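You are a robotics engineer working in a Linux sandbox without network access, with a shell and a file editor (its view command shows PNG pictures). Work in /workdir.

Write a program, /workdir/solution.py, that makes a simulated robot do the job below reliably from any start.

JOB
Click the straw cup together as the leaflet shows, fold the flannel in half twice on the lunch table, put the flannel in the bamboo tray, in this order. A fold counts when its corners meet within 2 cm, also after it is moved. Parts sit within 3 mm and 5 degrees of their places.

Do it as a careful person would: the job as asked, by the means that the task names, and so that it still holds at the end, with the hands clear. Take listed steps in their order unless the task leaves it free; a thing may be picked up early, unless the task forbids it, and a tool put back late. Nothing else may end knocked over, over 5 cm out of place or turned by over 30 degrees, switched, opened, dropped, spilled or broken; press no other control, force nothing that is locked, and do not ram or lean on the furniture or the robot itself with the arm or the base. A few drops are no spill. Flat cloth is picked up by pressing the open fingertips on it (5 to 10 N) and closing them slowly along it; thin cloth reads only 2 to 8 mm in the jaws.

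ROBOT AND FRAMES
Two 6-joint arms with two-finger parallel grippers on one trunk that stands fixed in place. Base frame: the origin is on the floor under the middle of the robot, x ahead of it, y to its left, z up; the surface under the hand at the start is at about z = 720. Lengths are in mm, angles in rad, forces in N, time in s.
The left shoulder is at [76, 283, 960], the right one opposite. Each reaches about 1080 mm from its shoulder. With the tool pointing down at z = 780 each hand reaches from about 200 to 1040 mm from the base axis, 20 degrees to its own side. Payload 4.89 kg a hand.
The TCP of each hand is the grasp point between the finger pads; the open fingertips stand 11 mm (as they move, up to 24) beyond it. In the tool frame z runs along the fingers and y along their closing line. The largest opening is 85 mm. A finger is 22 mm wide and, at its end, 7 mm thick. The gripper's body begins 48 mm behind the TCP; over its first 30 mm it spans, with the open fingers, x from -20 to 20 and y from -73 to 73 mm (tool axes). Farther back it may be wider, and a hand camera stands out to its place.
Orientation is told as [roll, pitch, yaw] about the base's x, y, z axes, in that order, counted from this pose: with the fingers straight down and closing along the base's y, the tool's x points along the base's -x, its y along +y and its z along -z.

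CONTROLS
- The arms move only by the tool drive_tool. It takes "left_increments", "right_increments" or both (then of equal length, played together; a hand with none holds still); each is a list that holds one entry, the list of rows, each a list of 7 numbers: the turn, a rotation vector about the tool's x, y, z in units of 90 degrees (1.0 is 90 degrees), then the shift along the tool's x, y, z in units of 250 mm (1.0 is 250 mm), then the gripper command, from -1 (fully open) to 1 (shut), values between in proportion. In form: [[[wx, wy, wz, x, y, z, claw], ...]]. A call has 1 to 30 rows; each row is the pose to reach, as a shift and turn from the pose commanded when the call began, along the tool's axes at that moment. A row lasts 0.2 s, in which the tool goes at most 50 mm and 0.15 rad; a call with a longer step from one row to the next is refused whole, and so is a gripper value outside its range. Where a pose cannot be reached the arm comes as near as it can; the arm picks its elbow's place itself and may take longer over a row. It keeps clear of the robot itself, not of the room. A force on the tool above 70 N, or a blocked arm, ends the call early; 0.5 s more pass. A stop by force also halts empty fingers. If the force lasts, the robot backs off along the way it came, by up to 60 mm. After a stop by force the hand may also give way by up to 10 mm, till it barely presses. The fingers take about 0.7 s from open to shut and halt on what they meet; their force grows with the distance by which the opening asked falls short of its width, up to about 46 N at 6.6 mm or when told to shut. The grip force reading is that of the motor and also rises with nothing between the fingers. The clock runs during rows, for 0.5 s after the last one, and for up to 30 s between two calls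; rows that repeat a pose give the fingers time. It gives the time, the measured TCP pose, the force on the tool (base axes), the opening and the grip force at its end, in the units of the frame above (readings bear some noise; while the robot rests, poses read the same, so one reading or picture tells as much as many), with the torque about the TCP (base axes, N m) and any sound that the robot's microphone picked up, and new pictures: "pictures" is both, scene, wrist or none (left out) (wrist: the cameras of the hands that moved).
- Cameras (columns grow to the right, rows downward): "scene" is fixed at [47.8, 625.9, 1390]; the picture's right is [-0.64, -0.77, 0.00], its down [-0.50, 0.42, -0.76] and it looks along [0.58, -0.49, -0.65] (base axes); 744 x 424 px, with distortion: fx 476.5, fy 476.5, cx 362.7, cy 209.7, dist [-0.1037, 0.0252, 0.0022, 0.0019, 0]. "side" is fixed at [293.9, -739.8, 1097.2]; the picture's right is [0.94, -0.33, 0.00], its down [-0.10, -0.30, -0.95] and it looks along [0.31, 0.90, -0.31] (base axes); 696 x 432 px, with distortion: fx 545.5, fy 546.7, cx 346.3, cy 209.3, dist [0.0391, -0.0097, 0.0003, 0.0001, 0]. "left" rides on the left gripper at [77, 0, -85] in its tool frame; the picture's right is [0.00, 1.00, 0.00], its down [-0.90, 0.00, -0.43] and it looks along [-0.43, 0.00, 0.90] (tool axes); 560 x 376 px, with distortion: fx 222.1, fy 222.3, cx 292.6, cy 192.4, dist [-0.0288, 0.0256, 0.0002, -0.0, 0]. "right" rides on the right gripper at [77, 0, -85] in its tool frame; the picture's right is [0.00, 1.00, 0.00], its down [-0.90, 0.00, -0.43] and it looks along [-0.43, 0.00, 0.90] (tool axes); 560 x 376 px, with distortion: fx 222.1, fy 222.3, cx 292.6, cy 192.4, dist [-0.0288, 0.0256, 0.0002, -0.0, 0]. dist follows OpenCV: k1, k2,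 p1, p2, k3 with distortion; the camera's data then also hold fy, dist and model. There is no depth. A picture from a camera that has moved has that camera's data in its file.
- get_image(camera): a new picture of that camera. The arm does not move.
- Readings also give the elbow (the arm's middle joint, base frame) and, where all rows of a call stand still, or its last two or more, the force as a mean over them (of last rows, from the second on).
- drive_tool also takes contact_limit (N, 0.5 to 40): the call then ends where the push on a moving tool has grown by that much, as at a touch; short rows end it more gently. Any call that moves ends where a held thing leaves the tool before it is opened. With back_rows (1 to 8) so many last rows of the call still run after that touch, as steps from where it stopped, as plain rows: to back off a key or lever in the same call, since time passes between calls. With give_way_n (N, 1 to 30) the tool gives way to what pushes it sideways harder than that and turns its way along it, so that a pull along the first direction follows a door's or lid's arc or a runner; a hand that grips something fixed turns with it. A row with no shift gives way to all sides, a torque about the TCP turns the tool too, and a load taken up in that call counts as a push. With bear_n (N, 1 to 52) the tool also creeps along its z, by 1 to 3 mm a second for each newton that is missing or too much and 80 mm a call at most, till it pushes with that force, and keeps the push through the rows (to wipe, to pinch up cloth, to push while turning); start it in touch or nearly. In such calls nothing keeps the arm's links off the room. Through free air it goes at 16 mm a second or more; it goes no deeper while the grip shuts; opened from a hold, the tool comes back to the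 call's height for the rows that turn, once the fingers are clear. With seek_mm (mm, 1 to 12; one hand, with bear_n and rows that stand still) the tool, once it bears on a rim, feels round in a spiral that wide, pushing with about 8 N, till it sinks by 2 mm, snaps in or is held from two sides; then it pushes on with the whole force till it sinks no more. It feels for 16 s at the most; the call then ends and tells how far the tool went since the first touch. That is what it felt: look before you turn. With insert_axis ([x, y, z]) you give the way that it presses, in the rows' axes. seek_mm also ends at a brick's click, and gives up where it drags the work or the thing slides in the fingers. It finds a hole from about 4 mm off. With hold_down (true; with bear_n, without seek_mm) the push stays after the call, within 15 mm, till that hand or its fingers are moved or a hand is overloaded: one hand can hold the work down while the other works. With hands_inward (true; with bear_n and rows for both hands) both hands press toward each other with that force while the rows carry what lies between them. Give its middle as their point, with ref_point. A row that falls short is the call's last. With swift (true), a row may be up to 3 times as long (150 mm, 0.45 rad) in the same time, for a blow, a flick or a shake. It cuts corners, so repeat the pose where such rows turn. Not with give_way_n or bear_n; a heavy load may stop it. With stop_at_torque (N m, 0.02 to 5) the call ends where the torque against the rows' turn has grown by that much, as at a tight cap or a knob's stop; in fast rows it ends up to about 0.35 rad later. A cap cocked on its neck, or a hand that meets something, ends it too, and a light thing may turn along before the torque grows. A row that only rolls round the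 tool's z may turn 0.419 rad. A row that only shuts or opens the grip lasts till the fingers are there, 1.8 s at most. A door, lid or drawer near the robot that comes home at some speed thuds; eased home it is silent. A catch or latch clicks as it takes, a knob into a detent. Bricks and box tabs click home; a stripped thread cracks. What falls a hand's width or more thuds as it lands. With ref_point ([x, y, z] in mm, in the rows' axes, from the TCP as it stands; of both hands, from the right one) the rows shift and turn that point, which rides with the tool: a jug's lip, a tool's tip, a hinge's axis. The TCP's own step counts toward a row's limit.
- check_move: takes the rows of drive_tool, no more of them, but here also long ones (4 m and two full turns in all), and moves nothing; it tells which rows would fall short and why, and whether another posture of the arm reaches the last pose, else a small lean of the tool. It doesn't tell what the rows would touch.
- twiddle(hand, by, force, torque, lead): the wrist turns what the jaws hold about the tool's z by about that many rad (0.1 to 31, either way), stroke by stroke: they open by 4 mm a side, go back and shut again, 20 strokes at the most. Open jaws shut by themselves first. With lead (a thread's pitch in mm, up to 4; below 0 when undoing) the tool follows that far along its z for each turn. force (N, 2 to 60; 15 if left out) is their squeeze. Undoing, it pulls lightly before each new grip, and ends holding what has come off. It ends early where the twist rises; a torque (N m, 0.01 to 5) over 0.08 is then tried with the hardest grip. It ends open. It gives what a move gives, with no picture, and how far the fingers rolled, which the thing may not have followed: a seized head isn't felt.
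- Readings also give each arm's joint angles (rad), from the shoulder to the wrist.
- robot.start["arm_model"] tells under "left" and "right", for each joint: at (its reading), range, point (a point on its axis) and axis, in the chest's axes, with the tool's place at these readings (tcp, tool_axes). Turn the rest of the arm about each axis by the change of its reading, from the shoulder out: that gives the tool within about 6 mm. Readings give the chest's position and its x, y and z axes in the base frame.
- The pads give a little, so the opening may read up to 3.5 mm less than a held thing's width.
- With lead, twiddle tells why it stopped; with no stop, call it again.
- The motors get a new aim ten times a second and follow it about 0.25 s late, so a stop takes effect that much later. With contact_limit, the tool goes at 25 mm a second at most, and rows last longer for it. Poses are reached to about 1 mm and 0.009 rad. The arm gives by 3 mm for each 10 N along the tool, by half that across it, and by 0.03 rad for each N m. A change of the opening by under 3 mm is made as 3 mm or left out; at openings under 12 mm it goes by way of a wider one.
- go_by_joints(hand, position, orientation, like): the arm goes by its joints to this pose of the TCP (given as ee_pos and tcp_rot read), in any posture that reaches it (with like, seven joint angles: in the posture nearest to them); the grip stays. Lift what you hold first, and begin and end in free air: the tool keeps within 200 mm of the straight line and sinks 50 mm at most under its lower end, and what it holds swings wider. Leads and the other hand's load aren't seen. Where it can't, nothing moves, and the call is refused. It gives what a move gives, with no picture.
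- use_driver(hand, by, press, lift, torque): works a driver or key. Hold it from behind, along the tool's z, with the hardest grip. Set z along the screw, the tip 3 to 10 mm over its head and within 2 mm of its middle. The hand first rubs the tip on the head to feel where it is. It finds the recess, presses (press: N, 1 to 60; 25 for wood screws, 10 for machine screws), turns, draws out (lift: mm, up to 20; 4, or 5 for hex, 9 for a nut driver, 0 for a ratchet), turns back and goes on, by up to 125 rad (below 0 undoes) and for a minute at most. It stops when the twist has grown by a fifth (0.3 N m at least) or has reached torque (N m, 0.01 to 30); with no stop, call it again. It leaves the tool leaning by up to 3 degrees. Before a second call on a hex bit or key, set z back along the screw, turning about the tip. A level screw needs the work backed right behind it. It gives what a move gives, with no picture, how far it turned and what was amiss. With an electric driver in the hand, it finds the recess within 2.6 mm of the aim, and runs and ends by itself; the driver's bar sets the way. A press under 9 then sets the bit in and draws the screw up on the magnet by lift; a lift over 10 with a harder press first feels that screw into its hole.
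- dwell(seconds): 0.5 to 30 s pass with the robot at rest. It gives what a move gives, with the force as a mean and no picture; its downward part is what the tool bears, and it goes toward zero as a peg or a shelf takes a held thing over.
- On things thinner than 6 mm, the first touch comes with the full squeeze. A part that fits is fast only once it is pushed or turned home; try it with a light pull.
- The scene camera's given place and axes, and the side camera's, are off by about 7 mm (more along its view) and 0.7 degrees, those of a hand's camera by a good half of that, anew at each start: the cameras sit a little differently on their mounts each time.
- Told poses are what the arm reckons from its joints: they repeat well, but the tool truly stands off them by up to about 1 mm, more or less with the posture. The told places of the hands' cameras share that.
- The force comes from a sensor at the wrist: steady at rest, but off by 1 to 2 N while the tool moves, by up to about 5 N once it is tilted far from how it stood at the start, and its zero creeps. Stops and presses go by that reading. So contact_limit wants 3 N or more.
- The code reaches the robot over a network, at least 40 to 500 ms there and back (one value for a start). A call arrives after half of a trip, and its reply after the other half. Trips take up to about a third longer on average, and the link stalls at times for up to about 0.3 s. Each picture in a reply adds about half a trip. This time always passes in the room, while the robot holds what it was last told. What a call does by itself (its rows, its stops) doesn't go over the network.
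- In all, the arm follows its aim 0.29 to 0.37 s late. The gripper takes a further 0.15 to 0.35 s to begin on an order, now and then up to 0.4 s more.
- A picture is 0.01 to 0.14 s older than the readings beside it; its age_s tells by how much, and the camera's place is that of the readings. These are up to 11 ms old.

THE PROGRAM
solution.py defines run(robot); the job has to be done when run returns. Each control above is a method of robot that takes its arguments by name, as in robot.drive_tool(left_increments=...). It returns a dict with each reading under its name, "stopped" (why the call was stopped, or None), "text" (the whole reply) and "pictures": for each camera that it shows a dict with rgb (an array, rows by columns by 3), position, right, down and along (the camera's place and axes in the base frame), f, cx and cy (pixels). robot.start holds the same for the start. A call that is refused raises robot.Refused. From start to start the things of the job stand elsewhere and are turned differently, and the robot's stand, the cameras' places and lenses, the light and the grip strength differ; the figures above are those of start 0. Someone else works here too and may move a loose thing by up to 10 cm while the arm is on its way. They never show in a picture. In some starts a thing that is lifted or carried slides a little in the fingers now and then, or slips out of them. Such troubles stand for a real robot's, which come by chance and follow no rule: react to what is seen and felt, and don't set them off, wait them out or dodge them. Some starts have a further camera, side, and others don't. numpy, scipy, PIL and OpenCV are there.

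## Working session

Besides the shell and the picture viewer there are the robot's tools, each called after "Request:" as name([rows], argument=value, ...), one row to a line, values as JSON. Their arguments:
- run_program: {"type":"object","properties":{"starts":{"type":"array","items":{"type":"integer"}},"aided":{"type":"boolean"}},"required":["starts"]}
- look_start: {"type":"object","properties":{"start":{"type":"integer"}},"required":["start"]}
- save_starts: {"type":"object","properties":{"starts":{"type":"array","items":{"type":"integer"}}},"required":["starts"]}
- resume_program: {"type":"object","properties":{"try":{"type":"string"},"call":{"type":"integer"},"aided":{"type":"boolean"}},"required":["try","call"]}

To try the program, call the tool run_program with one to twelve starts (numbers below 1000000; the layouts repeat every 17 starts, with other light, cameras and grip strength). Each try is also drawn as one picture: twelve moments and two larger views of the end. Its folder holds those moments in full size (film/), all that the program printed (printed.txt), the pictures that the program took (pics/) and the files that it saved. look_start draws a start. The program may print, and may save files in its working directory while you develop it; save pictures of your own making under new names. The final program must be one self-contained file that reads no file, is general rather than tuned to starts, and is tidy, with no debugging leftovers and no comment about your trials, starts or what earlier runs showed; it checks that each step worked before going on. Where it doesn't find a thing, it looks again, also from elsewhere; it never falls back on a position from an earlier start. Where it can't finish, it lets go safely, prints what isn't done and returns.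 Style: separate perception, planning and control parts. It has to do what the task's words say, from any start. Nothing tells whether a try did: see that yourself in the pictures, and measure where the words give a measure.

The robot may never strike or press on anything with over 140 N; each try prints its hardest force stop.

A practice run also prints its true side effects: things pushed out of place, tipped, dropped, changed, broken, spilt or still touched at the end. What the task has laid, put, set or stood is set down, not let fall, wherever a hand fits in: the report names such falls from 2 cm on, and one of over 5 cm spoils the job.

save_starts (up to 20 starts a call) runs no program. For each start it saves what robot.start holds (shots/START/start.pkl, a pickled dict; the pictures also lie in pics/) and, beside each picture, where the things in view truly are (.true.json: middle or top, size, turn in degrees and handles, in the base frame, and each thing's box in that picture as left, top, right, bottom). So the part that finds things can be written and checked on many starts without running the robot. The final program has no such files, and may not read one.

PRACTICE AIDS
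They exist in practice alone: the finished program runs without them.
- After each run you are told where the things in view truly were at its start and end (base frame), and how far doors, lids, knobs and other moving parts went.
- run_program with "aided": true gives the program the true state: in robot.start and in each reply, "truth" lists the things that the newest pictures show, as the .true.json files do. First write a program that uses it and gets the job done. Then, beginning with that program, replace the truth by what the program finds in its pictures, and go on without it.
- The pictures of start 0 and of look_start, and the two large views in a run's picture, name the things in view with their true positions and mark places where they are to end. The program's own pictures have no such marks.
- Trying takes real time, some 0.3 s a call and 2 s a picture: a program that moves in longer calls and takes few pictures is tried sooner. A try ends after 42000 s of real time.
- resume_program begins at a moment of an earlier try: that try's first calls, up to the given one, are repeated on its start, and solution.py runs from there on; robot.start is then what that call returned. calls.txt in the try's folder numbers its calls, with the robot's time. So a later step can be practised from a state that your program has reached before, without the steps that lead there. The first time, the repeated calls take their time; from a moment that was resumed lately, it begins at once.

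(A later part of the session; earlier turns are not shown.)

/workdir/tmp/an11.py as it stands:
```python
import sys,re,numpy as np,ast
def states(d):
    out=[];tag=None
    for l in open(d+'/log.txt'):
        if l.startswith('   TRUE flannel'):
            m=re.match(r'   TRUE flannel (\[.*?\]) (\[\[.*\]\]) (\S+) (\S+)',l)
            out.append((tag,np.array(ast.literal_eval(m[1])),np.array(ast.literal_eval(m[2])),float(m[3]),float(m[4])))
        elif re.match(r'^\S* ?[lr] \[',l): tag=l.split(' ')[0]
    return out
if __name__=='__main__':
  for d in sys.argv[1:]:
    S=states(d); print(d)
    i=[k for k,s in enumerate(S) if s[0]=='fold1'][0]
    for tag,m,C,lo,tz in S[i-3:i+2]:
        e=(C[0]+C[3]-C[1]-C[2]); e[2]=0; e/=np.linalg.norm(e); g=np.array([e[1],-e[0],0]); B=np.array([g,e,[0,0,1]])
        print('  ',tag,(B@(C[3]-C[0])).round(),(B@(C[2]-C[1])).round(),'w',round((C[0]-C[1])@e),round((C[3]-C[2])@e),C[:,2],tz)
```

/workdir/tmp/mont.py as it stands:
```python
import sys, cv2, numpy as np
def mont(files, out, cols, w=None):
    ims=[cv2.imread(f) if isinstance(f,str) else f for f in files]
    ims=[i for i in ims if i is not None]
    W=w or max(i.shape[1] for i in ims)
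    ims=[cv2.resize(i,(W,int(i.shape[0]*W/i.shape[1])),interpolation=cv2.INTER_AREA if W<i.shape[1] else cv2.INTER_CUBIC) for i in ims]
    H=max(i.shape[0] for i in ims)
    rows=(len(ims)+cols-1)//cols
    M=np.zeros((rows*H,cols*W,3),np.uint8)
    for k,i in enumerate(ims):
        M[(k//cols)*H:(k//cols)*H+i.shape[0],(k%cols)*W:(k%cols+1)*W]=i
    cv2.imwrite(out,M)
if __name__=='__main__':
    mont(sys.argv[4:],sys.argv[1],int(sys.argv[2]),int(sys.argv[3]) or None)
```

Request:
run_program(starts=[0,2,3,4,5,6,7,8,9,10,11,13], aided=true)

```text
start 0: the program ran to its end; ended at 178 s after 48 calls; force stops 0; side effects: none; picture: runs/011_start0/film.png
truly, at the start (base frame, mm): two-handled cup holder middle [649.0, -45.0, 756.0], turned -11.0 degrees; white cup liner middle [646.0, -169.0, 773.0], turned -93.0 degrees; purple name band middle [639.0, -264.0, 735.0], turned -93.0 degrees; blue straw middle [644.0, -342.0, 790.0], turned -93.0 degrees; yellow cup lid middle [556.0, -168.0, 742.0], turned -93.0 degrees; pink mouthpiece middle [548.0, -252.0, 743.0], turned -93.0 degrees; green straw cover middle [549.0, -322.0, 762.0], turned -93.0 degrees; flannel middle [595.0, 195.0, 738.0], its own corners [[499.0, 207.0, 723.0], [582.0, 133.0, 723.0], [771.0, 226.0, 723.0], [561.0, 301.0, 725.0]], 38% lying open; lunch table top [750.0, 100.0, 720.0], turned 180.0 degrees; cloth tray top [519.0, 421.0, 725.0], turned -70.0 degrees; bamboo tray middle [519.0, 421.0, 729.0], turned -70.0 degrees; cup parts board middle [598.0, -245.0, 742.0], turned -93.0 degrees; straw cup leaflet middle [914.0, 163.0, 853.0], turned -75.0 degrees
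truly, at the end (base frame, mm): two-handled cup holder middle [444.0, -420.0, 756.0], turned -89.0 degrees; white cup liner middle [646.0, -169.0, 773.0], turned -93.0 degrees; purple name band middle [639.0, -264.0, 735.0], turned -93.0 degrees; blue straw middle [644.0, -342.0, 790.0], turned -93.0 degrees; yellow cup lid middle [556.0, -168.0, 742.0], turned -93.0 degrees; pink mouthpiece middle [548.0, -252.0, 743.0], turned -93.0 degrees; green straw cover middle [549.0, -322.0, 762.0], turned -93.0 degrees; flannel middle [530.0, 397.0, 740.0], its own corners [[596.0, 379.0, 747.0], [583.0, 328.0, 746.0], [640.0, 362.0, 735.0], [618.0, 351.0, 747.0]], 29% lying open; lunch table top [750.0, 100.0, 720.0], turned 180.0 degrees; cloth tray top [519.0, 421.0, 725.0], turned -70.0 degrees; bamboo tray middle [519.0, 421.0, 729.0], turned -70.0 degrees; cup parts board middle [598.0, -245.0, 742.0], turned -93.0 degrees

start 2: the program ran to its end; ended at 156 s after 48 calls; force stops 0; side effects: none; picture: runs/011_start2/film.png
truly, at the start (base frame, mm): two-handled cup holder middle [623.0, -55.0, 756.0], turned -2.0 degrees; white cup liner middle [590.0, -217.0, 773.0], turned -90.0 degrees; purple name band middle [587.0, -313.0, 735.0], turned -90.0 degrees; blue straw middle [595.0, -390.0, 790.0], turned -90.0 degrees; yellow cup lid middle [500.0, -220.0, 742.0], turned -90.0 degrees; pink mouthpiece middle [495.0, -305.0, 743.0], turned -90.0 degrees; green straw cover middle [500.0, -375.0, 762.0], turned -90.0 degrees; flannel middle [545.0, 143.0, 740.0], its own corners [[450.0, 157.0, 723.0], [532.0, 83.0, 723.0], [719.0, 177.0, 723.0], [507.0, 241.0, 757.0]], 35% lying open; lunch table top [700.0, 50.0, 720.0],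 turned -180.0 degrees; cloth tray top [563.0, 322.0, 725.0], turned -93.0 degrees; straw cup leaflet middle [868.0, 147.0, 853.0], turned -104.0 degrees; bamboo tray middle [563.0, 322.0, 729.0], turned -93.0 degrees; cup parts board middle [545.0, -295.0, 742.0], turned -90.0 degrees
truly, at the end (base frame, mm): two-handled cup holder middle [394.0, -470.0, 756.0], turned -89.0 degrees; white cup liner middle [590.0, -217.0, 773.0], turned -90.0 degrees; purple name band middle [587.0, -313.0, 735.0], turned -90.0 degrees; blue straw middle [595.0, -390.0, 790.0], turned -90.0 degrees; yellow cup lid middle [500.0, -220.0, 742.0], turned -90.0 degrees; pink mouthpiece middle [495.0, -305.0, 743.0], turned -90.0 degrees; green straw cover middle [500.0, -375.0, 762.0], turned -90.0 degrees; flannel middle [558.0, 292.0, 740.0], its own corners [[598.0, 232.0, 754.0], [610.0, 217.0, 743.0], [626.0, 214.0, 746.0], [610.0, 204.0, 758.0]], 27% lying open; lunch table top [700.0, 50.0, 720.0], turned -180.0 degrees; cloth tray top [563.0, 322.0, 725.0], turned -93.0 degrees; bamboo tray middle [563.0, 322.0, 729.0], turned -93.0 degrees; cup parts board middle [545.0, -295.0, 742.0], turned -90.0 degrees; straw cup leaflet middle [868.0, 147.0, 853.0], turned -104.0 degrees

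start 3: the program ran to its end; ended at 151 s after 48 calls; force stops 0; side effects: none; picture: runs/011_start3/film.png
truly, at the start (base frame, mm): two-handled cup holder middle [764.0, -62.0, 756.0], turned -139.0 degrees; white cup liner middle [761.0, -222.0, 773.0], turned -95.0 degrees; purple name band middle [750.0, -317.0, 735.0], turned -95.0 degrees; blue straw middle [752.0, -395.0, 790.0], turned -95.0 degrees; yellow cup lid middle [671.0, -218.0, 742.0], turned -95.0 degrees; pink mouthpiece middle [659.0, -302.0, 743.0], turned -95.0 degrees; green straw cover middle [658.0, -372.0, 762.0], turned -95.0 degrees; flannel middle [695.0, 145.0, 738.0], its own corners [[599.0, 157.0, 723.0], [682.0, 83.0, 723.0], [871.0, 176.0, 723.0], [661.0, 251.0, 725.0]], 38% lying open; lunch table top [850.0, 50.0, 720.0], turned 180.0 degrees; cloth tray top [612.0, 354.0, 725.0], turned -65.0 degrees; cup parts board middle [710.0, -296.0, 742.0], turned -95.0 degrees; bamboo tray middle [612.0, 354.0, 729.0], turned -65.0 degrees
truly, at the end (base frame, mm): two-handled cup holder middle [545.0, -470.0, 756.0], turned -90.0 degrees; white cup liner middle [761.0, -222.0, 773.0], turned -95.0 degrees; purple name band middle [750.0, -317.0, 735.0], turned -95.0 degrees; blue straw middle [752.0, -395.0, 790.0], turned -95.0 degrees; yellow cup lid middle [671.0, -218.0, 742.0], turned -95.0 degrees; pink mouthpiece middle [659.0, -302.0, 743.0], turned -95.0 degrees; green straw cover middle [658.0, -372.0, 762.0], turned -95.0 degrees; flannel middle [617.0, 340.0, 739.0], its own corners [[668.0, 339.0, 745.0], [712.0, 275.0, 740.0], [736.0, 303.0, 742.0], [687.0, 303.0, 746.0]], 34% lying open; lunch table top [850.0, 50.0, 720.0],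 turned 180.0 degrees; cloth tray top [610.0, 358.0, 725.0], turned -65.0 degrees; bamboo tray middle [610.0, 358.0, 729.0], turned -65.0 degrees; cup parts board middle [710.0, -296.0, 742.0], turned -95.0 degrees

start 4: the program ran to its end; ended at 158 s after 48 calls; force stops 0; side effects: none; picture: runs/011_start4/film.png
truly, at the start (base frame, mm): two-handled cup holder middle [733.0, -114.0, 756.0], turned 162.0 degrees; white cup liner middle [740.0, -267.0, 773.0], turned -90.0 degrees; purple name band middle [737.0, -363.0, 735.0], turned -90.0 degrees; blue straw middle [745.0, -440.0, 790.0], turned -90.0 degrees; yellow cup lid middle [650.0, -270.0, 742.0], turned -90.0 degrees; pink mouthpiece middle [586.0, -273.0, 728.0], turned -20.0 degrees; green straw cover middle [650.0, -425.0, 762.0], turned -90.0 degrees; flannel middle [695.0, 95.0, 738.0], its own corners [[599.0, 107.0, 723.0], [682.0, 33.0, 723.0], [871.0, 127.0, 723.0], [661.0, 202.0, 725.0]], 38% lying open; lunch table top [850.0, 0.0, 720.0], turned -180.0 degrees; cloth tray top [611.0, 342.0, 725.0], turned -60.0 degrees; cup parts board middle [695.0, -345.0, 742.0], turned -90.0 degrees; bamboo tray middle [611.0, 342.0, 729.0], turned -60.0 degrees
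truly, at the end (base frame, mm): two-handled cup holder middle [545.0, -520.0, 756.0], turned 90.0 degrees; white cup liner middle [740.0, -267.0, 773.0], turned -90.0 degrees; purple name band middle [737.0, -363.0, 735.0], turned -90.0 degrees; blue straw middle [745.0, -440.0, 790.0], turned -90.0 degrees; yellow cup lid middle [650.0, -270.0, 742.0], turned -90.0 degrees; pink mouthpiece middle [586.0, -273.0, 728.0], turned -20.0 degrees; green straw cover middle [650.0, -425.0, 762.0], turned -90.0 degrees; flannel middle [619.0, 324.0, 742.0], its own corners [[658.0, 388.0, 756.0], [711.0, 273.0, 746.0], [717.0, 278.0, 752.0], [662.0, 391.0, 765.0]], 26% lying open; lunch table top [850.0, 0.0, 720.0], turned -180.0 degrees; cloth tray top [611.0, 342.0, 725.0], turned -60.0 degrees; bamboo tray middle [611.0, 342.0, 729.0], turned -60.0 degrees; cup parts board middle [695.0, -345.0, 742.0], turned -90.0 degrees

start 5: the program ran to its end; ended at 148 s after 50 calls; force stops 0; side effects: none; picture: runs/011_start5/film.png
truly, at the start (base frame, mm): two-handled cup holder middle [703.0, -32.0, 756.0], turned 85.0 degrees; white cup liner middle [746.0, -168.0, 773.0], turned -94.0 degrees; purple name band middle [736.0, -263.0, 735.0], turned -94.0 degrees; blue straw middle [739.0, -341.0, 790.0], turned -94.0 degrees; yellow cup lid middle [656.0, -165.0, 742.0], turned -94.0 degrees; pink mouthpiece middle [645.0, -249.0, 743.0], turned -94.0 degrees; green straw cover middle [645.0, -319.0, 762.0], turned -94.0 degrees; flannel middle [696.0, 194.0, 739.0], its own corners [[600.0, 207.0, 723.0], [682.0, 133.0, 723.0], [871.0, 224.0, 723.0], [663.0, 288.0, 757.0]], 36% lying open; lunch table top [850.0, 100.0, 720.0],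 turned 180.0 degrees; cloth tray top [705.0, 381.0, 725.0], turned -86.0 degrees; bamboo tray middle [705.0, 381.0, 729.0], turned -86.0 degrees; cup parts board middle [696.0, -243.0, 742.0], turned -94.0 degrees
truly, at the end (base frame, mm): two-handled cup holder middle [545.0, -420.0, 756.0], turned 90.0 degrees; white cup liner middle [746.0, -168.0, 773.0], turned -94.0 degrees; purple name band middle [736.0, -263.0, 735.0], turned -94.0 degrees; blue straw middle [739.0, -341.0, 790.0], turned -94.0 degrees; yellow cup lid middle [656.0, -165.0, 742.0], turned -94.0 degrees; pink mouthpiece middle [645.0, -249.0, 743.0], turned -94.0 degrees; green straw cover middle [645.0, -319.0, 762.0], turned -94.0 degrees; flannel middle [705.0, 366.0, 738.0], its own corners [[771.0, 321.0, 746.0], [780.0, 302.0, 728.0], [783.0, 303.0, 733.0], [776.0, 296.0, 734.0]], 27% lying open; lunch table top [850.0, 100.0, 720.0], turned 180.0 degrees; cloth tray top [705.0, 381.0, 725.0], turned -86.0 degrees; bamboo tray middle [705.0, 381.0, 729.0], turned -86.0 degrees; cup parts board middle [696.0, -243.0, 742.0], turned -94.0 degrees; straw cup leaflet middle [1005.0, 68.0, 853.0], turned -102.0 degrees

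start 6: the program ran to its end; ended at 157 s after 48 calls; force stops 0; side effects: none; picture: runs/011_start6/film.png
truly, at the start (base frame, mm): two-handled cup holder middle [713.0, -18.0, 756.0], turned 83.0 degrees; white cup liner middle [745.0, -167.0, 773.0], turned -84.0 degrees; purple name band middle [751.0, -263.0, 735.0], turned -84.0 degrees; blue straw middle [767.0, -339.0, 790.0], turned -84.0 degrees; yellow cup lid middle [656.0, -179.0, 742.0], turned -84.0 degrees; pink mouthpiece middle [577.0, -191.0, 728.0], turned -60.0 degrees; green straw cover middle [671.0, -333.0, 762.0], turned -84.0 degrees; flannel middle [695.0, 195.0, 738.0], its own corners [[599.0, 207.0, 723.0], [682.0, 133.0, 723.0], [871.0, 226.0, 723.0], [665.0, 300.0, 724.0]], 37% lying open; lunch table top [850.0, 100.0, 720.0], turned -180.0 degrees; cloth tray top [651.0, 407.0, 725.0], turned -83.0 degrees; bamboo tray middle [651.0, 407.0, 729.0], turned -83.0 degrees; cup parts board middle [708.0, -249.0, 742.0], turned -84.0 degrees
truly, at the end (base frame, mm): two-handled cup holder middle [544.0, -420.0, 756.0], turned 90.0 degrees; white cup liner middle [745.0, -167.0, 773.0], turned -84.0 degrees; purple name band middle [751.0, -263.0, 735.0], turned -84.0 degrees; blue straw middle [767.0, -339.0, 790.0], turned -84.0 degrees; yellow cup lid middle [656.0, -179.0, 742.0], turned -84.0 degrees; pink mouthpiece middle [577.0, -191.0, 728.0], turned -60.0 degrees; green straw cover middle [671.0, -333.0, 762.0], turned -84.0 degrees; flannel middle [652.0, 391.0, 737.0], its own corners [[717.0, 355.0, 746.0], [723.0, 322.0, 728.0], [733.0, 321.0, 733.0], [725.0, 322.0, 739.0]], 28% lying open; lunch table top [850.0, 100.0, 720.0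], turned -180.0 degrees; cloth tray top [651.0, 408.0, 725.0], turned -83.0 degrees; bamboo tray middle [651.0, 408.0, 729.0], turned -83.0 degrees; cup parts board middle [708.0, -249.0, 742.0], turned -84.0 degrees

start 7: the program ran to its end; ended at 170 s after 48 calls; force stops 0; side effects: none; picture: runs/011_start7/film.png
truly, at the start (base frame, mm): two-handled cup holder middle [690.0, -163.0, 756.0], turned 174.0 degrees; white cup liner middle [690.0, -317.0, 773.0], turned -90.0 degrees; purple name band middle [731.0, -418.0, 734.0], turned -90.0 degrees; blue straw middle [695.0, -490.0, 790.0], turned -90.0 degrees; yellow cup lid middle [600.0, -320.0, 742.0], turned -90.0 degrees; pink mouthpiece middle [755.0, -325.0, 728.0], turned -67.0 degrees; green straw cover middle [600.0, -475.0, 762.0], turned -90.0 degrees; flannel middle [646.0, 38.0, 741.0], its own corners [[523.0, 43.0, 729.0], [632.0, -13.0, 723.0], [795.0, 11.0, 724.0], [627.0, 156.0, 728.0]], 34% lying open; lunch table top [800.0, -50.0, 720.0], turned 180.0 degrees; cloth tray top [647.0, 211.0, 725.0], turned -79.0 degrees; bamboo tray middle [647.0, 211.0, 729.0], turned -79.0 degrees; cup parts board middle [645.0, -395.0, 742.0], turned -90.0 degrees
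truly, at the end (base frame, mm): two-handled cup holder middle [495.0, -570.0, 756.0], turned 91.0 degrees; white cup liner middle [690.0, -317.0, 773.0], turned -90.0 degrees; purple name band middle [731.0, -418.0, 734.0], turned -90.0 degrees; blue straw middle [695.0, -490.0, 790.0], turned -90.0 degrees; yellow cup lid middle [600.0, -320.0, 742.0], turned -90.0 degrees; pink mouthpiece middle [755.0, -325.0, 728.0], turned -67.0 degrees; green straw cover middle [600.0, -475.0, 762.0], turned -90.0 degrees; flannel middle [649.0, 202.0, 738.0], its own corners [[722.0, 166.0, 747.0], [728.0, 138.0, 728.0], [734.0, 145.0, 731.0], [727.0, 144.0, 739.0]], 27% lying open; lunch table top [800.0, -50.0, 720.0], turned 180.0 degrees; cloth tray top [647.0, 211.0, 725.0], turned -79.0 degrees; bamboo tray middle [647.0, 211.0, 729.0], turned -79.0 degrees; cup parts board middle [645.0, -395.0, 742.0], turned -90.0 degrees

start 8: the program ran to its end; ended at 148 s after 48 calls; force stops 0; side effects: none; picture: runs/011_start8/film.png
truly, at the start (base frame, mm): two-handled cup holder middle [749.0, 29.0, 756.0], turned -30.0 degrees; white cup liner middle [738.0, -119.0, 773.0], turned -91.0 degrees; purple name band middle [734.0, -215.0, 735.0], turned -91.0 degrees; blue straw middle [742.0, -292.0, 790.0], turned -91.0 degrees; yellow cup lid middle [648.0, -121.0, 742.0], turned -91.0 degrees; pink mouthpiece middle [642.0, -206.0, 743.0], turned -91.0 degrees; green straw cover middle [647.0, -276.0, 762.0], turned -91.0 degrees; flannel middle [696.0, 244.0, 739.0], its own corners [[599.0, 256.0, 723.0], [682.0, 183.0, 723.0], [871.0, 275.0, 723.0], [661.0, 351.0, 725.0]], 38% lying open; lunch table top [850.0, 150.0, 720.0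], turned 180.0 degrees; cloth tray top [711.0, 452.0, 725.0], turned -101.0 degrees; cup parts board middle [693.0, -196.0, 742.0], turned -91.0 degrees; bamboo tray middle [711.0, 452.0, 729.0], turned -101.0 degrees
truly, at the end (base frame, mm): two-handled cup holder middle [545.0, -370.0, 756.0], turned -90.0 degrees; white cup liner middle [738.0, -119.0, 773.0], turned -91.0 degrees; purple name band middle [734.0, -215.0, 735.0], turned -91.0 degrees; blue straw middle [742.0, -292.0, 790.0], turned -91.0 degrees; yellow cup lid middle [648.0, -121.0, 742.0], turned -91.0 degrees; pink mouthpiece middle [642.0, -206.0, 743.0], turned -91.0 degrees; green straw cover middle [647.0, -276.0, 762.0], turned -91.0 degrees; flannel middle [706.0, 434.0, 741.0], its own corners [[767.0, 465.0, 758.0], [743.0, 341.0, 743.0], [777.0, 337.0, 741.0], [777.0, 444.0, 764.0]], 28% lying open; lunch table top [850.0, 150.0, 720.0], turned 180.0 degrees; cloth tray top [711.0, 452.0, 725.0], turned -101.0 degrees; bamboo tray middle [711.0, 452.0, 729.0], turned -101.0 degrees; cup parts board middle [693.0, -196.0, 742.0], turned -91.0 degrees; straw cup leaflet middle [1020.0, 261.0, 853.0], turned -108.0 degrees

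start 9: the program ran to its end; ended at 162 s after 48 calls; force stops 0; side effects: none; picture: runs/011_start9/film.png
truly, at the start (base frame, mm): two-handled cup holder middle [707.0, -201.0, 756.0], turned -3.0 degrees; white cup liner middle [687.0, -318.0, 773.0], turned -92.0 degrees; purple name band middle [681.0, -414.0, 735.0], turned -92.0 degrees; blue straw middle [686.0, -491.0, 790.0], turned -92.0 degrees; yellow cup lid middle [597.0, -318.0, 742.0], turned -92.0 degrees; pink mouthpiece middle [589.0, -402.0, 743.0], turned -92.0 degrees; green straw cover middle [592.0, -472.0, 762.0], turned -92.0 degrees; flannel middle [645.0, 45.0, 738.0], its own corners [[549.0, 57.0, 723.0], [632.0, -17.0, 723.0], [821.0, 77.0, 723.0], [611.0, 152.0, 725.0]], 38% lying open; lunch table top [800.0, -50.0, 720.0], turned -180.0 degrees; cloth tray top [546.0, 285.0, 725.0], turned -93.0 degrees; cup parts board middle [640.0, -394.0, 742.0], turned -92.0 degrees; bamboo tray middle [546.0, 285.0, 729.0], turned -93.0 degrees; straw cup leaflet middle [978.0, 37.0, 853.0], turned -90.0 degrees
truly, at the end (base frame, mm): two-handled cup holder middle [494.0, -570.0, 756.0], turned -90.0 degrees; white cup liner middle [687.0, -318.0, 773.0], turned -92.0 degrees; purple name band middle [681.0, -414.0, 735.0], turned -92.0 degrees; blue straw middle [686.0, -491.0, 790.0], turned -92.0 degrees; yellow cup lid middle [597.0, -318.0, 742.0], turned -92.0 degrees; pink mouthpiece middle [589.0, -402.0, 743.0], turned -92.0 degrees; green straw cover middle [592.0, -472.0, 762.0], turned -92.0 degrees; flannel middle [546.0, 267.0, 741.0], its own corners [[592.0, 228.0, 747.0], [598.0, 175.0, 750.0], [617.0, 195.0, 735.0], [604.0, 195.0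, 743.0]], 27% lying open; lunch table top [800.0, -50.0, 720.0], turned -180.0 degrees; cloth tray top [546.0, 286.0, 725.0], turned -94.0 degrees; bamboo tray middle [546.0, 286.0, 729.0], turned -94.0 degrees; cup parts board middle [640.0, -394.0, 742.0], turned -92.0 degrees

start 10: the program ran to its end; ended at 79 s after 26 calls; force stops 0; side effects: none; picture: runs/011_start10/film.png
truly, at the start (base frame, mm): two-handled cup holder middle [752.0, -77.0, 756.0], turned -5.0 degrees; white cup liner middle [800.0, -220.0, 769.0], turned 107.0 degrees; purple name band middle [737.0, -313.0, 735.0], turned -90.0 degrees; blue straw middle [745.0, -390.0, 790.0], turned -90.0 degrees; yellow cup lid middle [650.0, -220.0, 742.0], turned -90.0 degrees; pink mouthpiece middle [645.0, -305.0, 743.0], turned -90.0 degrees; green straw cover middle [650.0, -375.0, 762.0], turned -90.0 degrees; flannel middle [695.0, 145.0, 739.0], its own corners [[599.0, 156.0, 723.0], [682.0, 83.0, 723.0], [870.0, 173.0, 723.0], [658.0, 243.0, 744.0]], 37% lying open; lunch table top [850.0, 50.0, 720.0], turned 180.0 degrees; cloth tray top [637.0, 355.0, 725.0], turned -103.0 degrees; cup parts board middle [695.0, -295.0, 742.0], turned -90.0 degrees; bamboo tray middle [637.0, 355.0, 729.0], turned -103.0 degrees
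truly, at the end (base frame, mm): two-handled cup holder middle [690.0, -85.0, 756.0], turned -6.0 degrees; white cup liner middle [800.0, -220.0, 769.0], turned 107.0 degrees; purple name band middle [737.0, -313.0, 735.0], turned -90.0 degrees; blue straw middle [745.0, -390.0, 790.0], turned -90.0 degrees; yellow cup lid middle [650.0, -220.0, 742.0], turned -90.0 degrees; pink mouthpiece middle [645.0, -305.0, 743.0], turned -90.0 degrees; green straw cover middle [650.0, -375.0, 762.0], turned -90.0 degrees; flannel middle [664.0, 131.0, 734.0], its own corners [[569.0, 232.0, 723.0], [651.0, 83.0, 723.0], [612.0, 98.0, 728.0], [842.0, 160.0, 728.0]], 48% lying open; lunch table top [850.0, 50.0, 720.0], turned 180.0 degrees; cloth tray top [637.0, 355.0, 725.0], turned -103.0 degrees; cup parts board middle [695.0, -295.0, 742.0], turned -90.0 degrees; bamboo tray middle [637.0, 355.0, 729.0], turned -103.0 degrees; straw cup leaflet middle [1033.0, 112.0, 853.0], turned -80.0 degrees

start 11: the program ran to its end; ended at 153 s after 49 calls; force stops 0; side effects: none; picture: runs/011_start11/film.png
truly, at the start (base frame, mm): two-handled cup holder middle [714.0, -121.0, 756.0], turned 93.0 degrees; white cup liner middle [740.0, -267.0, 773.0], turned -90.0 degrees; purple name band middle [737.0, -363.0, 735.0], turned -90.0 degrees; blue straw middle [745.0, -440.0, 790.0], turned -90.0 degrees; yellow cup lid middle [650.0, -270.0, 742.0], turned -90.0 degrees; pink mouthpiece middle [645.0, -355.0, 743.0], turned -90.0 degrees; green straw cover middle [650.0, -425.0, 762.0], turned -90.0 degrees; flannel middle [695.0, 95.0, 738.0], its own corners [[599.0, 107.0, 723.0], [682.0, 33.0, 723.0], [871.0, 127.0, 723.0], [661.0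, 202.0, 725.0]], 38% lying open; lunch table top [850.0, 0.0, 720.0], turned -180.0 degrees; cloth tray top [718.0, 350.0, 725.0], turned -112.0 degrees; bamboo tray middle [718.0, 350.0, 729.0], turned -112.0 degrees; cup parts board middle [695.0, -345.0, 742.0], turned -90.0 degrees
truly, at the end (base frame, mm): two-handled cup holder middle [546.0, -521.0, 756.0], turned 90.0 degrees; white cup liner middle [740.0, -267.0, 773.0], turned -90.0 degrees; purple name band middle [737.0, -363.0, 735.0], turned -90.0 degrees; blue straw middle [745.0, -440.0, 790.0], turned -90.0 degrees; yellow cup lid middle [650.0, -270.0, 742.0], turned -90.0 degrees; pink mouthpiece middle [645.0, -355.0, 743.0], turned -90.0 degrees; green straw cover middle [650.0, -425.0, 762.0], turned -90.0 degrees; flannel middle [717.0, 345.0, 738.0], its own corners [[756.0, 272.0, 746.0], [748.0, 253.0, 728.0], [758.0, 253.0, 732.0], [753.0, 252.0, 738.0]], 27% lying open; lunch table top [850.0, 0.0, 720.0], turned -180.0 degrees; cloth tray top [718.0, 350.0, 725.0], turned -112.0 degrees; bamboo tray middle [718.0, 350.0, 729.0], turned -112.0 degrees; cup parts board middle [695.0, -345.0, 742.0], turned -90.0 degrees

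start 13: the program ran to its end; ended at 159 s after 48 calls; force stops 0; side effects: none; picture: runs/011_start13/film.png
truly, at the start (base frame, mm): two-handled cup holder middle [603.0, -72.0, 756.0], turned 84.0 degrees; white cup liner middle [640.0, -217.0, 773.0], turned -90.0 degrees; purple name band middle [637.0, -313.0, 735.0], turned -90.0 degrees; blue straw middle [645.0, -390.0, 790.0], turned -90.0 degrees; yellow cup lid middle [550.0, -220.0, 742.0], turned -90.0 degrees; pink mouthpiece middle [545.0, -305.0, 743.0], turned -90.0 degrees; green straw cover middle [550.0, -375.0, 762.0], turned -90.0 degrees; flannel middle [595.0, 145.0, 738.0], its own corners [[499.0, 157.0, 723.0], [582.0, 83.0, 723.0], [771.0, 176.0, 723.0], [561.0, 251.0, 725.0]], 38% lying open; lunch table top [750.0, 50.0, 720.0], turned 180.0 degrees; cloth tray top [535.0, 386.0, 725.0], turned -96.0 degrees; bamboo tray middle [535.0, 386.0, 729.0], turned -96.0 degrees; cup parts board middle [595.0, -295.0, 742.0], turned -90.0 degrees; straw cup leaflet middle [922.0, -15.0, 853.0], turned -89.0 degrees
truly, at the end (base frame, mm): two-handled cup holder middle [445.0, -470.0, 756.0], turned 90.0 degrees; white cup liner middle [640.0, -217.0, 773.0], turned -90.0 degrees; purple name band middle [637.0, -313.0, 735.0], turned -90.0 degrees; blue straw middle [645.0, -390.0, 790.0], turned -90.0 degrees; yellow cup lid middle [550.0, -220.0, 742.0], turned -90.0 degrees; pink mouthpiece middle [545.0, -305.0, 743.0], turned -90.0 degrees; green straw cover middle [550.0, -375.0, 762.0], turned -90.0 degrees; flannel middle [530.0, 373.0, 741.0], its own corners [[595.0, 406.0, 758.0], [585.0, 282.0, 740.0], [594.0, 282.0, 746.0], [598.0,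 370.0, 763.0]], 27% lying open; lunch table top [750.0, 50.0, 720.0], turned 180.0 degrees; cloth tray top [535.0, 386.0, 725.0], turned -96.0 degrees; bamboo tray middle [535.0, 386.0, 729.0], turned -96.0 degrees; cup parts board middle [595.0, -295.0, 742.0], turned -90.0 degrees
```

```bash
cd /workdir; for s in 0 2 3 4 5 6 7 8 9 10 11 13; do echo "-- $s"; grep -hE 'MOVED|FOLD|TRY2|HELD|OPEN|static|SCOOP|TRAY|   at' runs/011_start$s/log.txt | sed 's/\.0//g' | cut -c1-150; done
```

```text
-- 0
FOLD1 45 36 [(11, 4), (47, -33)] 749 0.53 979
TRY2 [-45.   5.   7. -43.] [-3. -1.  1.  0.] 9.3 729.3
HELD e [75, 0, -27, 77] g [14, 0, 47, 28] max 108 773 0.27 1119
OPEN e [86, 0, -25, 89] g [17, 0, 50, 31] max 116 776 0.28 1155
   static moved [[3, 1], [6, 3]] z [746. 723. 723. 750.]
FOLD2 op 58 sin 66 goff 55 th 10 h 12 e [75, 0, -26, 76] g [16, 0, 51, 30] max 107 781 0.28 1174
SCOOP 45 45 737.6 10.5 [ -77.   -2.    2. -107.]
HELDT e [44, 0, 12, 12] g [30, 0, 65, 41] max 66 763 0.28 1440
TRAY din 45 phi 45 e [43, 0, 12, 10] g [30, 0, 65, 41] max 66 760 0.29 1512
   at [-26.   2.] [0. 0.]
-- 2
FOLD1 45 36 [(16, -8), (17, -7)] 745 0.52 859
TRY2 [-49.  12.  13. -28.] [-12.   4.   5. -18.] 8.8 727.5
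HELD e [75, 0, -6, 84] g [-13, 0, 17, -4] max 92 784 0.26 985
OPEN e [74, 0, -7, 68] g [2, 0, 17, 19] max 82 786 0.26 1014
   static moved [[14, 5], [14, 5]] z [758. 723. 724. 777.]
FOLD2 op 76 sin 70 goff 55 th 10 h 12 e [55, 0, -7, 45] g [3, 0, 17, 16] max 63 785 0.26 1034
SCOOP 60 30 738.7 11.6 [-20. -10. -12. -24.]
HELDT e [72, 0, -2, 67] g [6, 0, 16, 24] max 75 785 0.23 1239
TRAY din 60 phi 30 e [14, 0, -2, -13] g [-13, 0, 16, 1] max 33 776 0.27 1311
   at [-30.  -3.] [0. 0.]
-- 3
FOLD1 45 36 [(15, -4), (73, -46)] 745 0.52 818
TRY2 [-28.   0.   9. -12.] [ -8.   1.   1. -14.] 8 728.4
HELD e [51, 0, -29, 57] g [23, 0, 80, 35] max 98 777 0.29 934
OPEN e [23, 0, -29, 4] g [26, 0, 80, 37] max 85 779 0.32 958
   static moved [[1, 1], [8, 3]] z [769. 723. 723. 742.]
FOLD2 op 60 sin 48 goff 55 th 10 h 12 e [24, 0, -29, -13] g [25, 0, 80, 41] max 85 769 0.32 974
SCOOP 45 55 737.6 9.2 [-7. -4. -3. -4.]
HELDT e [77, 0, 17, 37] g [-15, 0, 33, -11] max 79 766 0.32 1165
TRAY din 45 phi 55 e [77, 0, 15, 36] g [-13, 0, 34, -11] max 78 764 0.34 1212
   at [-15.  -1.] [-2.  4.]
-- 4
FOLD1 45 36 [(9, -10), (10, -5)] 751 0.51 857
TRY2 [-78.  13.  12. -51.] [ 3.  3.  2. -7.] 8.7 728.1
HELD e [100, 0, -5, 109] g [1, 0, 10, -0] max 114 787 0.25 994
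OPEN e [129, 0, -6, 153] g [2, 0, 9, 3] max 160 776 0.29 1032
   static moved [[19, 6], [18, 5]] z [751. 723. 728. 759.]
FOLD2 op 76 sin 90 goff 55 th 10 h 12 e [123, 0, -6, 124] g [3, 0, 9, 9] max 130 783 0.27 1056
SCOOP 60 45 739.5 12.9 [-11.  -7.  -8. -16.]
HELDT e [132, 0, 2, 130] g [7, 0, 8, 8] max 132 789 0.25 1254
TRAY din 60 phi 45 e [126, 0, 1, 127] g [12, 0, 8, 17] max 128 783 0.26 1325
   at [-20.  -2.] [0. 0.]
-- 5
MOVED 0 [703, -32] [742, -44, 756] [703. -32. 815.]
MOVED 1 [742, -44] [778, -55, 756] [742. -44. 815.]
FOLD1 45 36 [(15, -10), (7, -7)] 745 0.51 794
TRY2 [-45.   7.   8. -21.] [ -6.   1.   2. -11.] 8.4 729.5
HELD e [88, 0, -7, 87] g [-9, 0, 8, 2] max 96 779 0.26 912
OPEN e [90, 0, -5, 77] g [-10, 0, 7, -1] max 97 782 0.26 935
   static moved [[17, 5], [17, 5]] z [742. 723. 728. 731.]
FOLD2 op 58 sin 66 goff 55 th 35 h 12 e [5, 0, -7, -15] g [-4, 0, 8, 5] max 22 771 0.26 953
SCOOP 45 30 737.4 14.9 [-3. -5. -4. -4.]
HELDT e [21, 0, 1, -6] g [-8, 0, 3, -3] max 27 768 0.24 1134
TRAY din 45 phi 30 e [20, 0, 1, -6] g [-8, 0, 3, -4] max 25 763 0.27 1171
   at [-15.  -1.] [0. 0.]
-- 6
FOLD1 45 36 [(15, -10), (11, -7)] 745 0.52 857
TRY2 [-53.  10.  10. -27.] [ -9.   1.   1. -20.] 7.9 728.4
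HELD e [69, 0, -7, 70] g [-10, 0, 11, 1] max 79 786 0.27 991
OPEN e [45, 0, -6, 4] g [-4, 0, 11, -1] max 53 783 0.27 1024
   static moved [[12, 2], [13, 2]] z [741. 723. 728. 734.]
FOLD2 op 76 sin 70 goff 55 th 35 h 12 e [17, 0, -6, -5] g [1, 0, 10, 11] max 25 766 0.27 1048
SCOOP 60 55 736.8 14.4 [ 2. -7. -8. -8.]
HELDT e [34, 0, -2, -1] g [-2, 0, 10, 2] max 38 768 0.24 1241
TRAY din 60 phi 55 e [33, 0, -2, -0] g [-2, 0, 10, 2] max 38 764 0.28 1299
   at [-16.  -1.] [0. 1.]
-- 7
FOLD1 45 36 [(8, -10), (7, -5)] 746 0.51 858
TRY2 [-27.   7.   7. -12.] [-10.   1.   1. -11.] 12.9 728.1
HELD e [60, 0, -5, 47] g [-8, 0, 7, -3] max 67 787 0.27 980
OPEN e [44, 0, -5, 6] g [-6, 0, 7, -5] max 51 774 0.27 1003
   static moved [[7, 1], [7, 1]] z [743. 723. 728. 735.]
FOLD2 op 60 sin 48 goff 55 th 35 h 12 e [12, 0, -5, -5] g [-2, 0, 7, 3] max 20 764 0.27 1022
SCOOP 45 45 737.1 14.4 [9. 5. 5. 7.]
HELDT e [30, 0, 6, 6] g [-0, 0, 7, 0] max 30 777 0.24 1208
TRAY din 45 phi 45 e [29, 0, 6, 6] g [-1, 0, 7, 0] max 29 762 0.27 1289
   at [-9.  0.] [0. 0.]
-- 8
FOLD1 45 36 [(10, -3), (51, -21)] 749 0.53 845
TRY2 [-72.   6.  12. -54.] [-0.  1.  2. -6.] 9.5 726.9
HELD e [101, 0, -12, 106] g [21, 0, 53, 25] max 121 779 0.27 974
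OPEN e [120, 0, -12, 115] g [23, 0, 56, 34] max 136 774 0.28 1003
   static moved [[7, 0], [12, 4]] z [750. 723. 723. 758.]
FOLD2 op 76 sin 90 goff 55 th 35 h 12 e [119, 0, -12, 113] g [23, 0, 57, 34] max 135 776 0.28 1017
SCOOP 60 30 738.5 14.4 [-33.  -3.   3. -37.]
HELDT e [113, 0, 4, 102] g [-2, 0, 34, 7] max 115 799 0.25 1206
TRAY din 60 phi 30 e [126, 0, 3, 108] g [-0, 0, 34, 14] max 128 786 0.28 1277
   at [-19.  -1.] [0. 0.]
-- 9
FOLD1 45 36 [(11, -8), (8, -7)] 746 0.51 866
TRY2 [-54.   6.   6. -41.] [ 1.  1.  2. -4.] 7.6 729.2
HELD e [95, 0, -7, 84] g [-6, 0, 9, -4] max 103 789 0.28 995
OPEN e [88, 0, -7, 63] g [-0, 0, 8, 10] max 96 820 0.29 1024
   static moved [[3, 1], [3, 1]] z [742. 723. 728. 734.]
FOLD2 op 58 sin 66 goff 55 th 55 h 12 e [23, 0, -7, -9] g [-17, 0, 8, -2] max 39 768 0.28 1047
SCOOP 45 55 737.1 9.9 [ 2. -4. -1.  0.]
HELDT e [58, 0, 23, 23] g [-8, 0, 19, 7] max 58 774 0.26 1252
TRAY din 45 phi 55 e [53, 0, 21, 20] g [-9, 0, 18, 5] max 53 774 0.27 1328
   at [-18.   1.] [0. 1.]
-- 10
MOVED 0 [752, -77] [809, -56, 756] [752. -77. 815.]
MOVED 1 [809, -56] [834, -47, 756] [809. -56. 815.]
-- 11
FOLD1 45 36 [(8, -9), (4, -9)] 745 0.52 820
TRY2 [-26.   9.  10. -11.] [-15.   2.   2. -16.] 9.7 728
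HELD e [50, 0, -9, 36] g [-13, 0, 4, -6] max 62 778 0.26 934
OPEN e [20, 0, -8, -6] g [-8, 0, 4, -8] max 30 772 0.27 959
   static moved [[4, 1], [5, 1]] z [741. 723. 728. 733.]
FOLD2 op 60 sin 48 goff 55 th 55 h 12 e [7, 0, -8, -11] g [-5, 0, 4, 0] max 19 764 0.27 979
SCOOP 45 30 738.2 15.3 [12. 12. 12. 12.]
HELDT e [17, 0, 3, 0] g [0, 0, 10, 5] max 18 779 0.22 1164
TRAY din 45 phi 30 e [21, 0, 4, 1] g [0, 0, 9, 5] max 21 760 0.27 1204
   at [-5.  1.] [0. 0.]
-- 13
FOLD1 45 36 [(6, -11), (9, -7)] 746 0.51 863
TRY2 [-67.   6.   6. -55.] [-5.  6.  6. -5.] 8.4 728.3
HELD e [118, 0, -7, 96] g [-13, 0, 9, -1] max 127 785 0.26 1012
OPEN e [126, 0, -7, 102] g [-10, 0, 9, 4] max 134 776 0.28 1041
   static moved [[8, 7], [8, 7]] z [754. 723. 728. 759.]
FOLD2 op 76 sin 90 goff 55 th 55 h 12 e [121, 0, -7, 91] g [-10, 0, 9, 4] max 129 779 0.28 1061
SCOOP 60 55 737.5 18.3 [-26.   2.   2. -15.]
HELDT e [109, 0, 1, 90] g [-9, 0, 9, -2] max 109 798 0.24 1320
TRAY din 60 phi 55 e [124, 0, 1, 89] g [-3, 0, 9, 4] max 124 781 0.27 1375
   at [-13.  -4.] [0. 0.]
```

```bash
cd /workdir; python3 tmp/an11.py runs/011_start{0,3,8,2,4}; grep -h TRY1 runs/011_start{0,3,8,2,4}/log.txt; grep -nE '^(hang|fold1|release)' runs/011_start3/log.txt | cut -c1-220; cat runs/011_start11/calls.txt | tail -28; ls runs/011_start11/pics | tail -60 | tr '\n' ' '
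```

```text
runs/011_start0
   release [288. -12.   5.] [276.  -6.  -1.] w 290 284 [723. 724. 723. 728.] 739.0
   lift [207.  -8.   5.] [206. -14.  -1.] w 286 291 [723. 724. 723. 728.] 777.0
   hang [13. -4.  4.] [ 13. -28.  -3.] w 266 290 [763. 766. 763. 767.] 900.0
   fold1 [11.  3.  5.] [ 47. -30.   0.] w 259 293 [723. 723. 723. 728.] 772.0
    [11.  4.  5.] [ 49. -29.   0.] w 260 294 [723. 723. 723. 728.] 749.0
runs/011_start3
   release [285. -11.   4.] [272.  -4.  -1.] w 291 284 [723. 724. 723. 727.] 741.0
   lift [208. -12.   4.] [189. -11.  -1.] w 291 291 [723. 724. 723. 727.] 783.0
   hang [10. -6.  3.] [ 47. -37.  -5.] w 257 287 [762. 773. 768. 765.] 906.0
   fold1 [15. -1.  6.] [ 77. -37.   0.] w 253 289 [723. 723. 723. 729.] 775.0
    [15. -3.  6.] [ 78. -36.   0.] w 254 288 [723. 723. 723. 729.] 745.0
runs/011_start8
   release [286. -12.   5.] [275.  -8.  -1.] w 290 285 [723. 724. 723. 728.] 739.0
   lift [206. -10.   5.] [204. -14.  -1.] w 288 292 [723. 724. 723. 728.] 778.0
   hang [10. -6.  3.] [ 11. -26.  -5.] w 269 289 [763. 769. 764. 766.] 902.0
   fold1 [10. -2. 10.] [ 51. -19.   0.] w 275 291 [723. 723. 723. 733.] 773.0
    [10. -2. 10.] [ 53. -17.   0.] w 277 291 [723. 723. 723. 733.] 749.0
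runs/011_start2
   release [290. -14.   5.] [281.  -6.  -1.] w 294 286 [723. 724. 723. 728.] 733.0
   lift [206.  -8.   5.] [205.  -8.  -1.] w 294 294 [723. 724. 723. 728.] 769.0
   hang [ 13. -10.   2.] [ 19. -10.   0.] w 290 289 [763. 763. 763. 765.] 893.0
   fold1 [16. -8.  8.] [17. -7.  1.] w 295 294 [723. 723. 724. 731.] 773.0
    [16. -8.  8.] [17. -7.  1.] w 295 294 [723. 723. 724. 731.] 745.0
runs/011_start4
   release [288. -14.   5.] [283.  -6.  -1.] w 291 282 [723. 724. 723. 728.] 732.0
   lift [206.  -9.   5.] [204.  -7.  -1.] w 294 291 [723. 724. 723. 728.] 768.0
   hang [  9. -11.   2.] [ 20. -10.   1.] w 289 288 [764. 762. 763. 766.] 893.0
   fold1 [ 10. -10.   9.] [10. -5.  5.] w 297 291 [724. 723. 728. 733.] 772.0
    [  9. -10.   8.] [11. -5.  5.] w 296 292 [725. 723. 728. 733.] 751.0
TRY1 [ 41.  46. -23. -40.] [7.2, 6.9] [724.5 724.2]
TRY1 [ 38.  53. -30. -39.] [7.7, 6.8] [724.5 724.3]
TRY1 [ 40.  47. -24. -39.] [7.2, 7.2] [724.2 722.9]
TRY1 [ 43.  38. -38. -41.] [7.7, 8.3] [724.1 724.4]
TRY1 [ 41.  40. -38. -40.] [7.2, 7.6] [724.3 724.5]
11:release l [685.0, -10.0, 930.0] > [685.4, -9.3, 929.8] [-0.003, 0.262, 0.0] F [-0.2, 0.2, 0.6] g 85.2 0.1  30.1 25 
34:release l [700.0, 135.0, 930.0] > [700.2, 135.2, 929.7] [-0.002, 0.264, 0.003] F [0.2, 0.8, 0.3] g 85.2 0.0  70.3 32 
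35:release r [700.0, -125.0, 930.0] > [701.7, -127.0, 930.1] [-0.01, 0.255, -0.004] F [0.6, 0.2, -0.1] g 85.2 0.0  70.3 32 
48:hang l [686.7, 126.7, 899.0] > [686.7, 126.3, 899.1] [-0.002, 0.0, -1.468] F [0.3, 0.5, 0.3] g 7.7 19.2  91.3 28 
49:hang r [702.0, -88.7, 899.0] > [702.1, -88.3, 898.3] [0.002, 0.004, 1.674] F [0.3, 0.8, 0.2] g 6.8 22.8  91.3 28 
52:fold1 l [530.5, 111.0, 769.0] > [530.9, 111.0, 769.8] [0.782, -0.005, -1.471] F [1.1, -1.4, 1.7] g 7.1 18.9  94.8 52 
53:fold1 r [545.8, -104.3, 769.0] > [544.8, -104.4, 768.6] [-0.779, 0.003, 1.675] F [0.2, 4.2, -1.5] g 6.5 21.1  94.8 52 
55:release l [498.9, 108.0, 871.0] > [498.6, 107.7, 871.0] [-0.003, -0.002, -1.472] F [0.0, 0.8, 0.6] g 36.4 0.2  98.9 29 
56:release r [514.2, -107.4, 870.9] > [513.8, -106.9, 870.2] [0.003, 0.003, 1.67] F [0.7, 0.1, 0.0] g 36.4 0.0  98.9 29 
74:release r [540.9, -41.4, 930.0] > [540.6, -41.8, 929.6] [-0.002, 0.171, 0.0] F [0.8, -0.3, 0.5] g 85.2 0.3  125.3 17 
90:release l [612.0, 354.0, 930.0] > [613.8, 353.4, 929.5] [0.0, 0.178, -0.003] F [-0.1, 0.4, -0.1] g 85.2 0.0  150.6 47 
22 65.6 s drive_tool
23 72.6 s drive_tool
24 76.1 s drive_tool
25 80.4 s drive_tool
26 81.9 s drive_tool
27 83.4 s drive_tool
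28 91.8 s drive_tool
29 93.0 s drive_tool
30 95.6 s drive_tool
31 98.8 s drive_tool
32 102.5 s drive_tool
33 105.7 s drive_tool
34 107.8 s drive_tool
35 110.4 s drive_tool
36 112.3 s drive_tool
37 115.7 s drive_tool
38 116.8 s drive_tool
39 121.2 s drive_tool
40 124.1 s drive_tool
41 128.2 s drive_tool
42 130.5 s drive_tool
43 133.8 s drive_tool
44 136.5 s drive_tool
45 139.7 s drive_tool
46 141.1 s drive_tool
47 147.9 s drive_tool
48 148.9 s drive_tool
49 153.4 s drive_tool
034_right.json 034_right.png 034_scene.json 034_scene.png 042_left.json 042_left.png 042_right.json 042_right.png 042_scene.json 042_scene.png 043_left.json 043_left.png 043_right.json 043_right.png 043_scene.json 043_scene.png 045_left.json 045_left.png 045_right.json 045_right.png 045_scene.json 045_scene.png 047_right.json 047_right.png 051_right.json 051_right.png 051_scene.json 051_scene.png 052_right.json 052_right.png 052_scene.json 052_scene.png 053_right.json 053_right.png 053_scene.json 053_scene.png 054_right.json 054_right.png 054_scene.json 054_scene.png 056_left.json 056_left.png 056_scene.json 056_scene.png 058_left.json 058_left.png 058_scene.json 058_scene.png 059_left.json 059_left.png 059_scene.json 059_scene.png 061_left.json 061_left.png 061_scene.json 061_scene.png 062_left.json 062_left.png 062_scene.json 062_scene.png 
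```

```bash
cd /workdir; ls runs/011_start3/pics | tr '\n' ' ' | sed 's/[0-9]*_[a-z]*.json//g'; echo; sed -n 30,36p runs/011_start3/log.txt | cut -c1-200; python3 tmp/mont.py tmp/m.png 3 560 runs/011_start3/pics/03[23]_{left,right,scene}.png runs/011_start8/pics/03[23]_{left,right,scene}.png 2>&1 | tail -1
```

```text
 000_left.png  000_right.png  000_scene.png  000_side.png  001_right.png  002_right.png  015_left.png  015_scene.png  017_right.png  022_right.png  023_left.png  027_left.png  030_left.png  030_right.png  030_scene.png  033_left.png  033_right.png  033_scene.png  041_left.png  041_right.png  041_scene.png  042_left.png  042_right.png  042_scene.png  044_left.png  044_right.png  044_scene.png  046_right.png  050_right.png  050_scene.png  051_right.png  051_scene.png  052_right.png  052_scene.png  053_right.png  053_scene.png  055_left.png  055_scene.png  057_left.png  057_scene.png  058_left.png  058_scene.png  059_left.png  059_scene.png  060_left.png  060_scene.png 
stretch r [600.0, -145.0, 1070.0] > [598.1, -109.0, 1070.0] [0.009, -0.009, 1.221] F [0.3, 3.8, 0.0] g 4.1 39.0 row 4 (left hand): the force on the tool changed by as much 59.2 21 
lay l [788.0, 105.5, 754.0] > [788.9, 108.9, 753.5] [0.011, 0.005, -0.79] F [0.6, 0.8, 1.0] g 4.8 39.0  66.5 93 
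lay r [788.0, -98.0, 754.0] > [791.2, -101.9, 755.5] [-0.01, 0.007, 0.793] F [-0.2, 0.7, 2.7] g 4.1 38.9  66.5 93 
   TRUE flannel [708.0, -1.0, 725.0] [[554.0, 138.0, 723.0], [583.0, -152.0, 724.0], [798.0, -123.0, 725.0], [799.0, 116.0, 723.0]] 0.87 748.0
release l [700.0, 135.0, 930.0] > [700.2, 135.2, 929.7] [-0.002, 0.264, 0.003] F [0.2, 0.8, 0.3] g 85.2 0.0  70.3 32 
release r [700.0, -125.0, 930.0] > [701.7, -127.0, 930.1] [-0.01, 0.255, -0.004] F [0.6, 0.2, -0.1] g 85.2 0.0  70.3 32 
   TRUE flannel [712.0, 0.0, 724.0] [[554.0, 138.0, 723.0], [583.0, -152.0, 724.0], [855.0, -135.0, 723.0], [839.0, 149.0, 727.0]] 0.98 741.0
[ WARN:0@0.054] global loadsave.cpp:275 findDecoder imread_('runs/011_start8/pics/03[23]_scene.png'): can't open/read file: check file path/integrity
```

```bash
cd /workdir; ls runs/011_start8/pics | grep png | sed -n 10,18p | tr '\n' ' '; python3 tmp/mont.py tmp/m.png 3 560 runs/011_start3/pics/033_{left,right,scene}.png runs/011_start11/pics/034_{left,right,scene}.png runs/011_start11/pics/054_{right,scene}.png runs/011_start11/pics/062_left.png
```

```text
022_right.png 023_left.png 028_left.png 031_left.png 031_right.png 031_scene.png 034_left.png 034_right.png 034_scene.png 
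```

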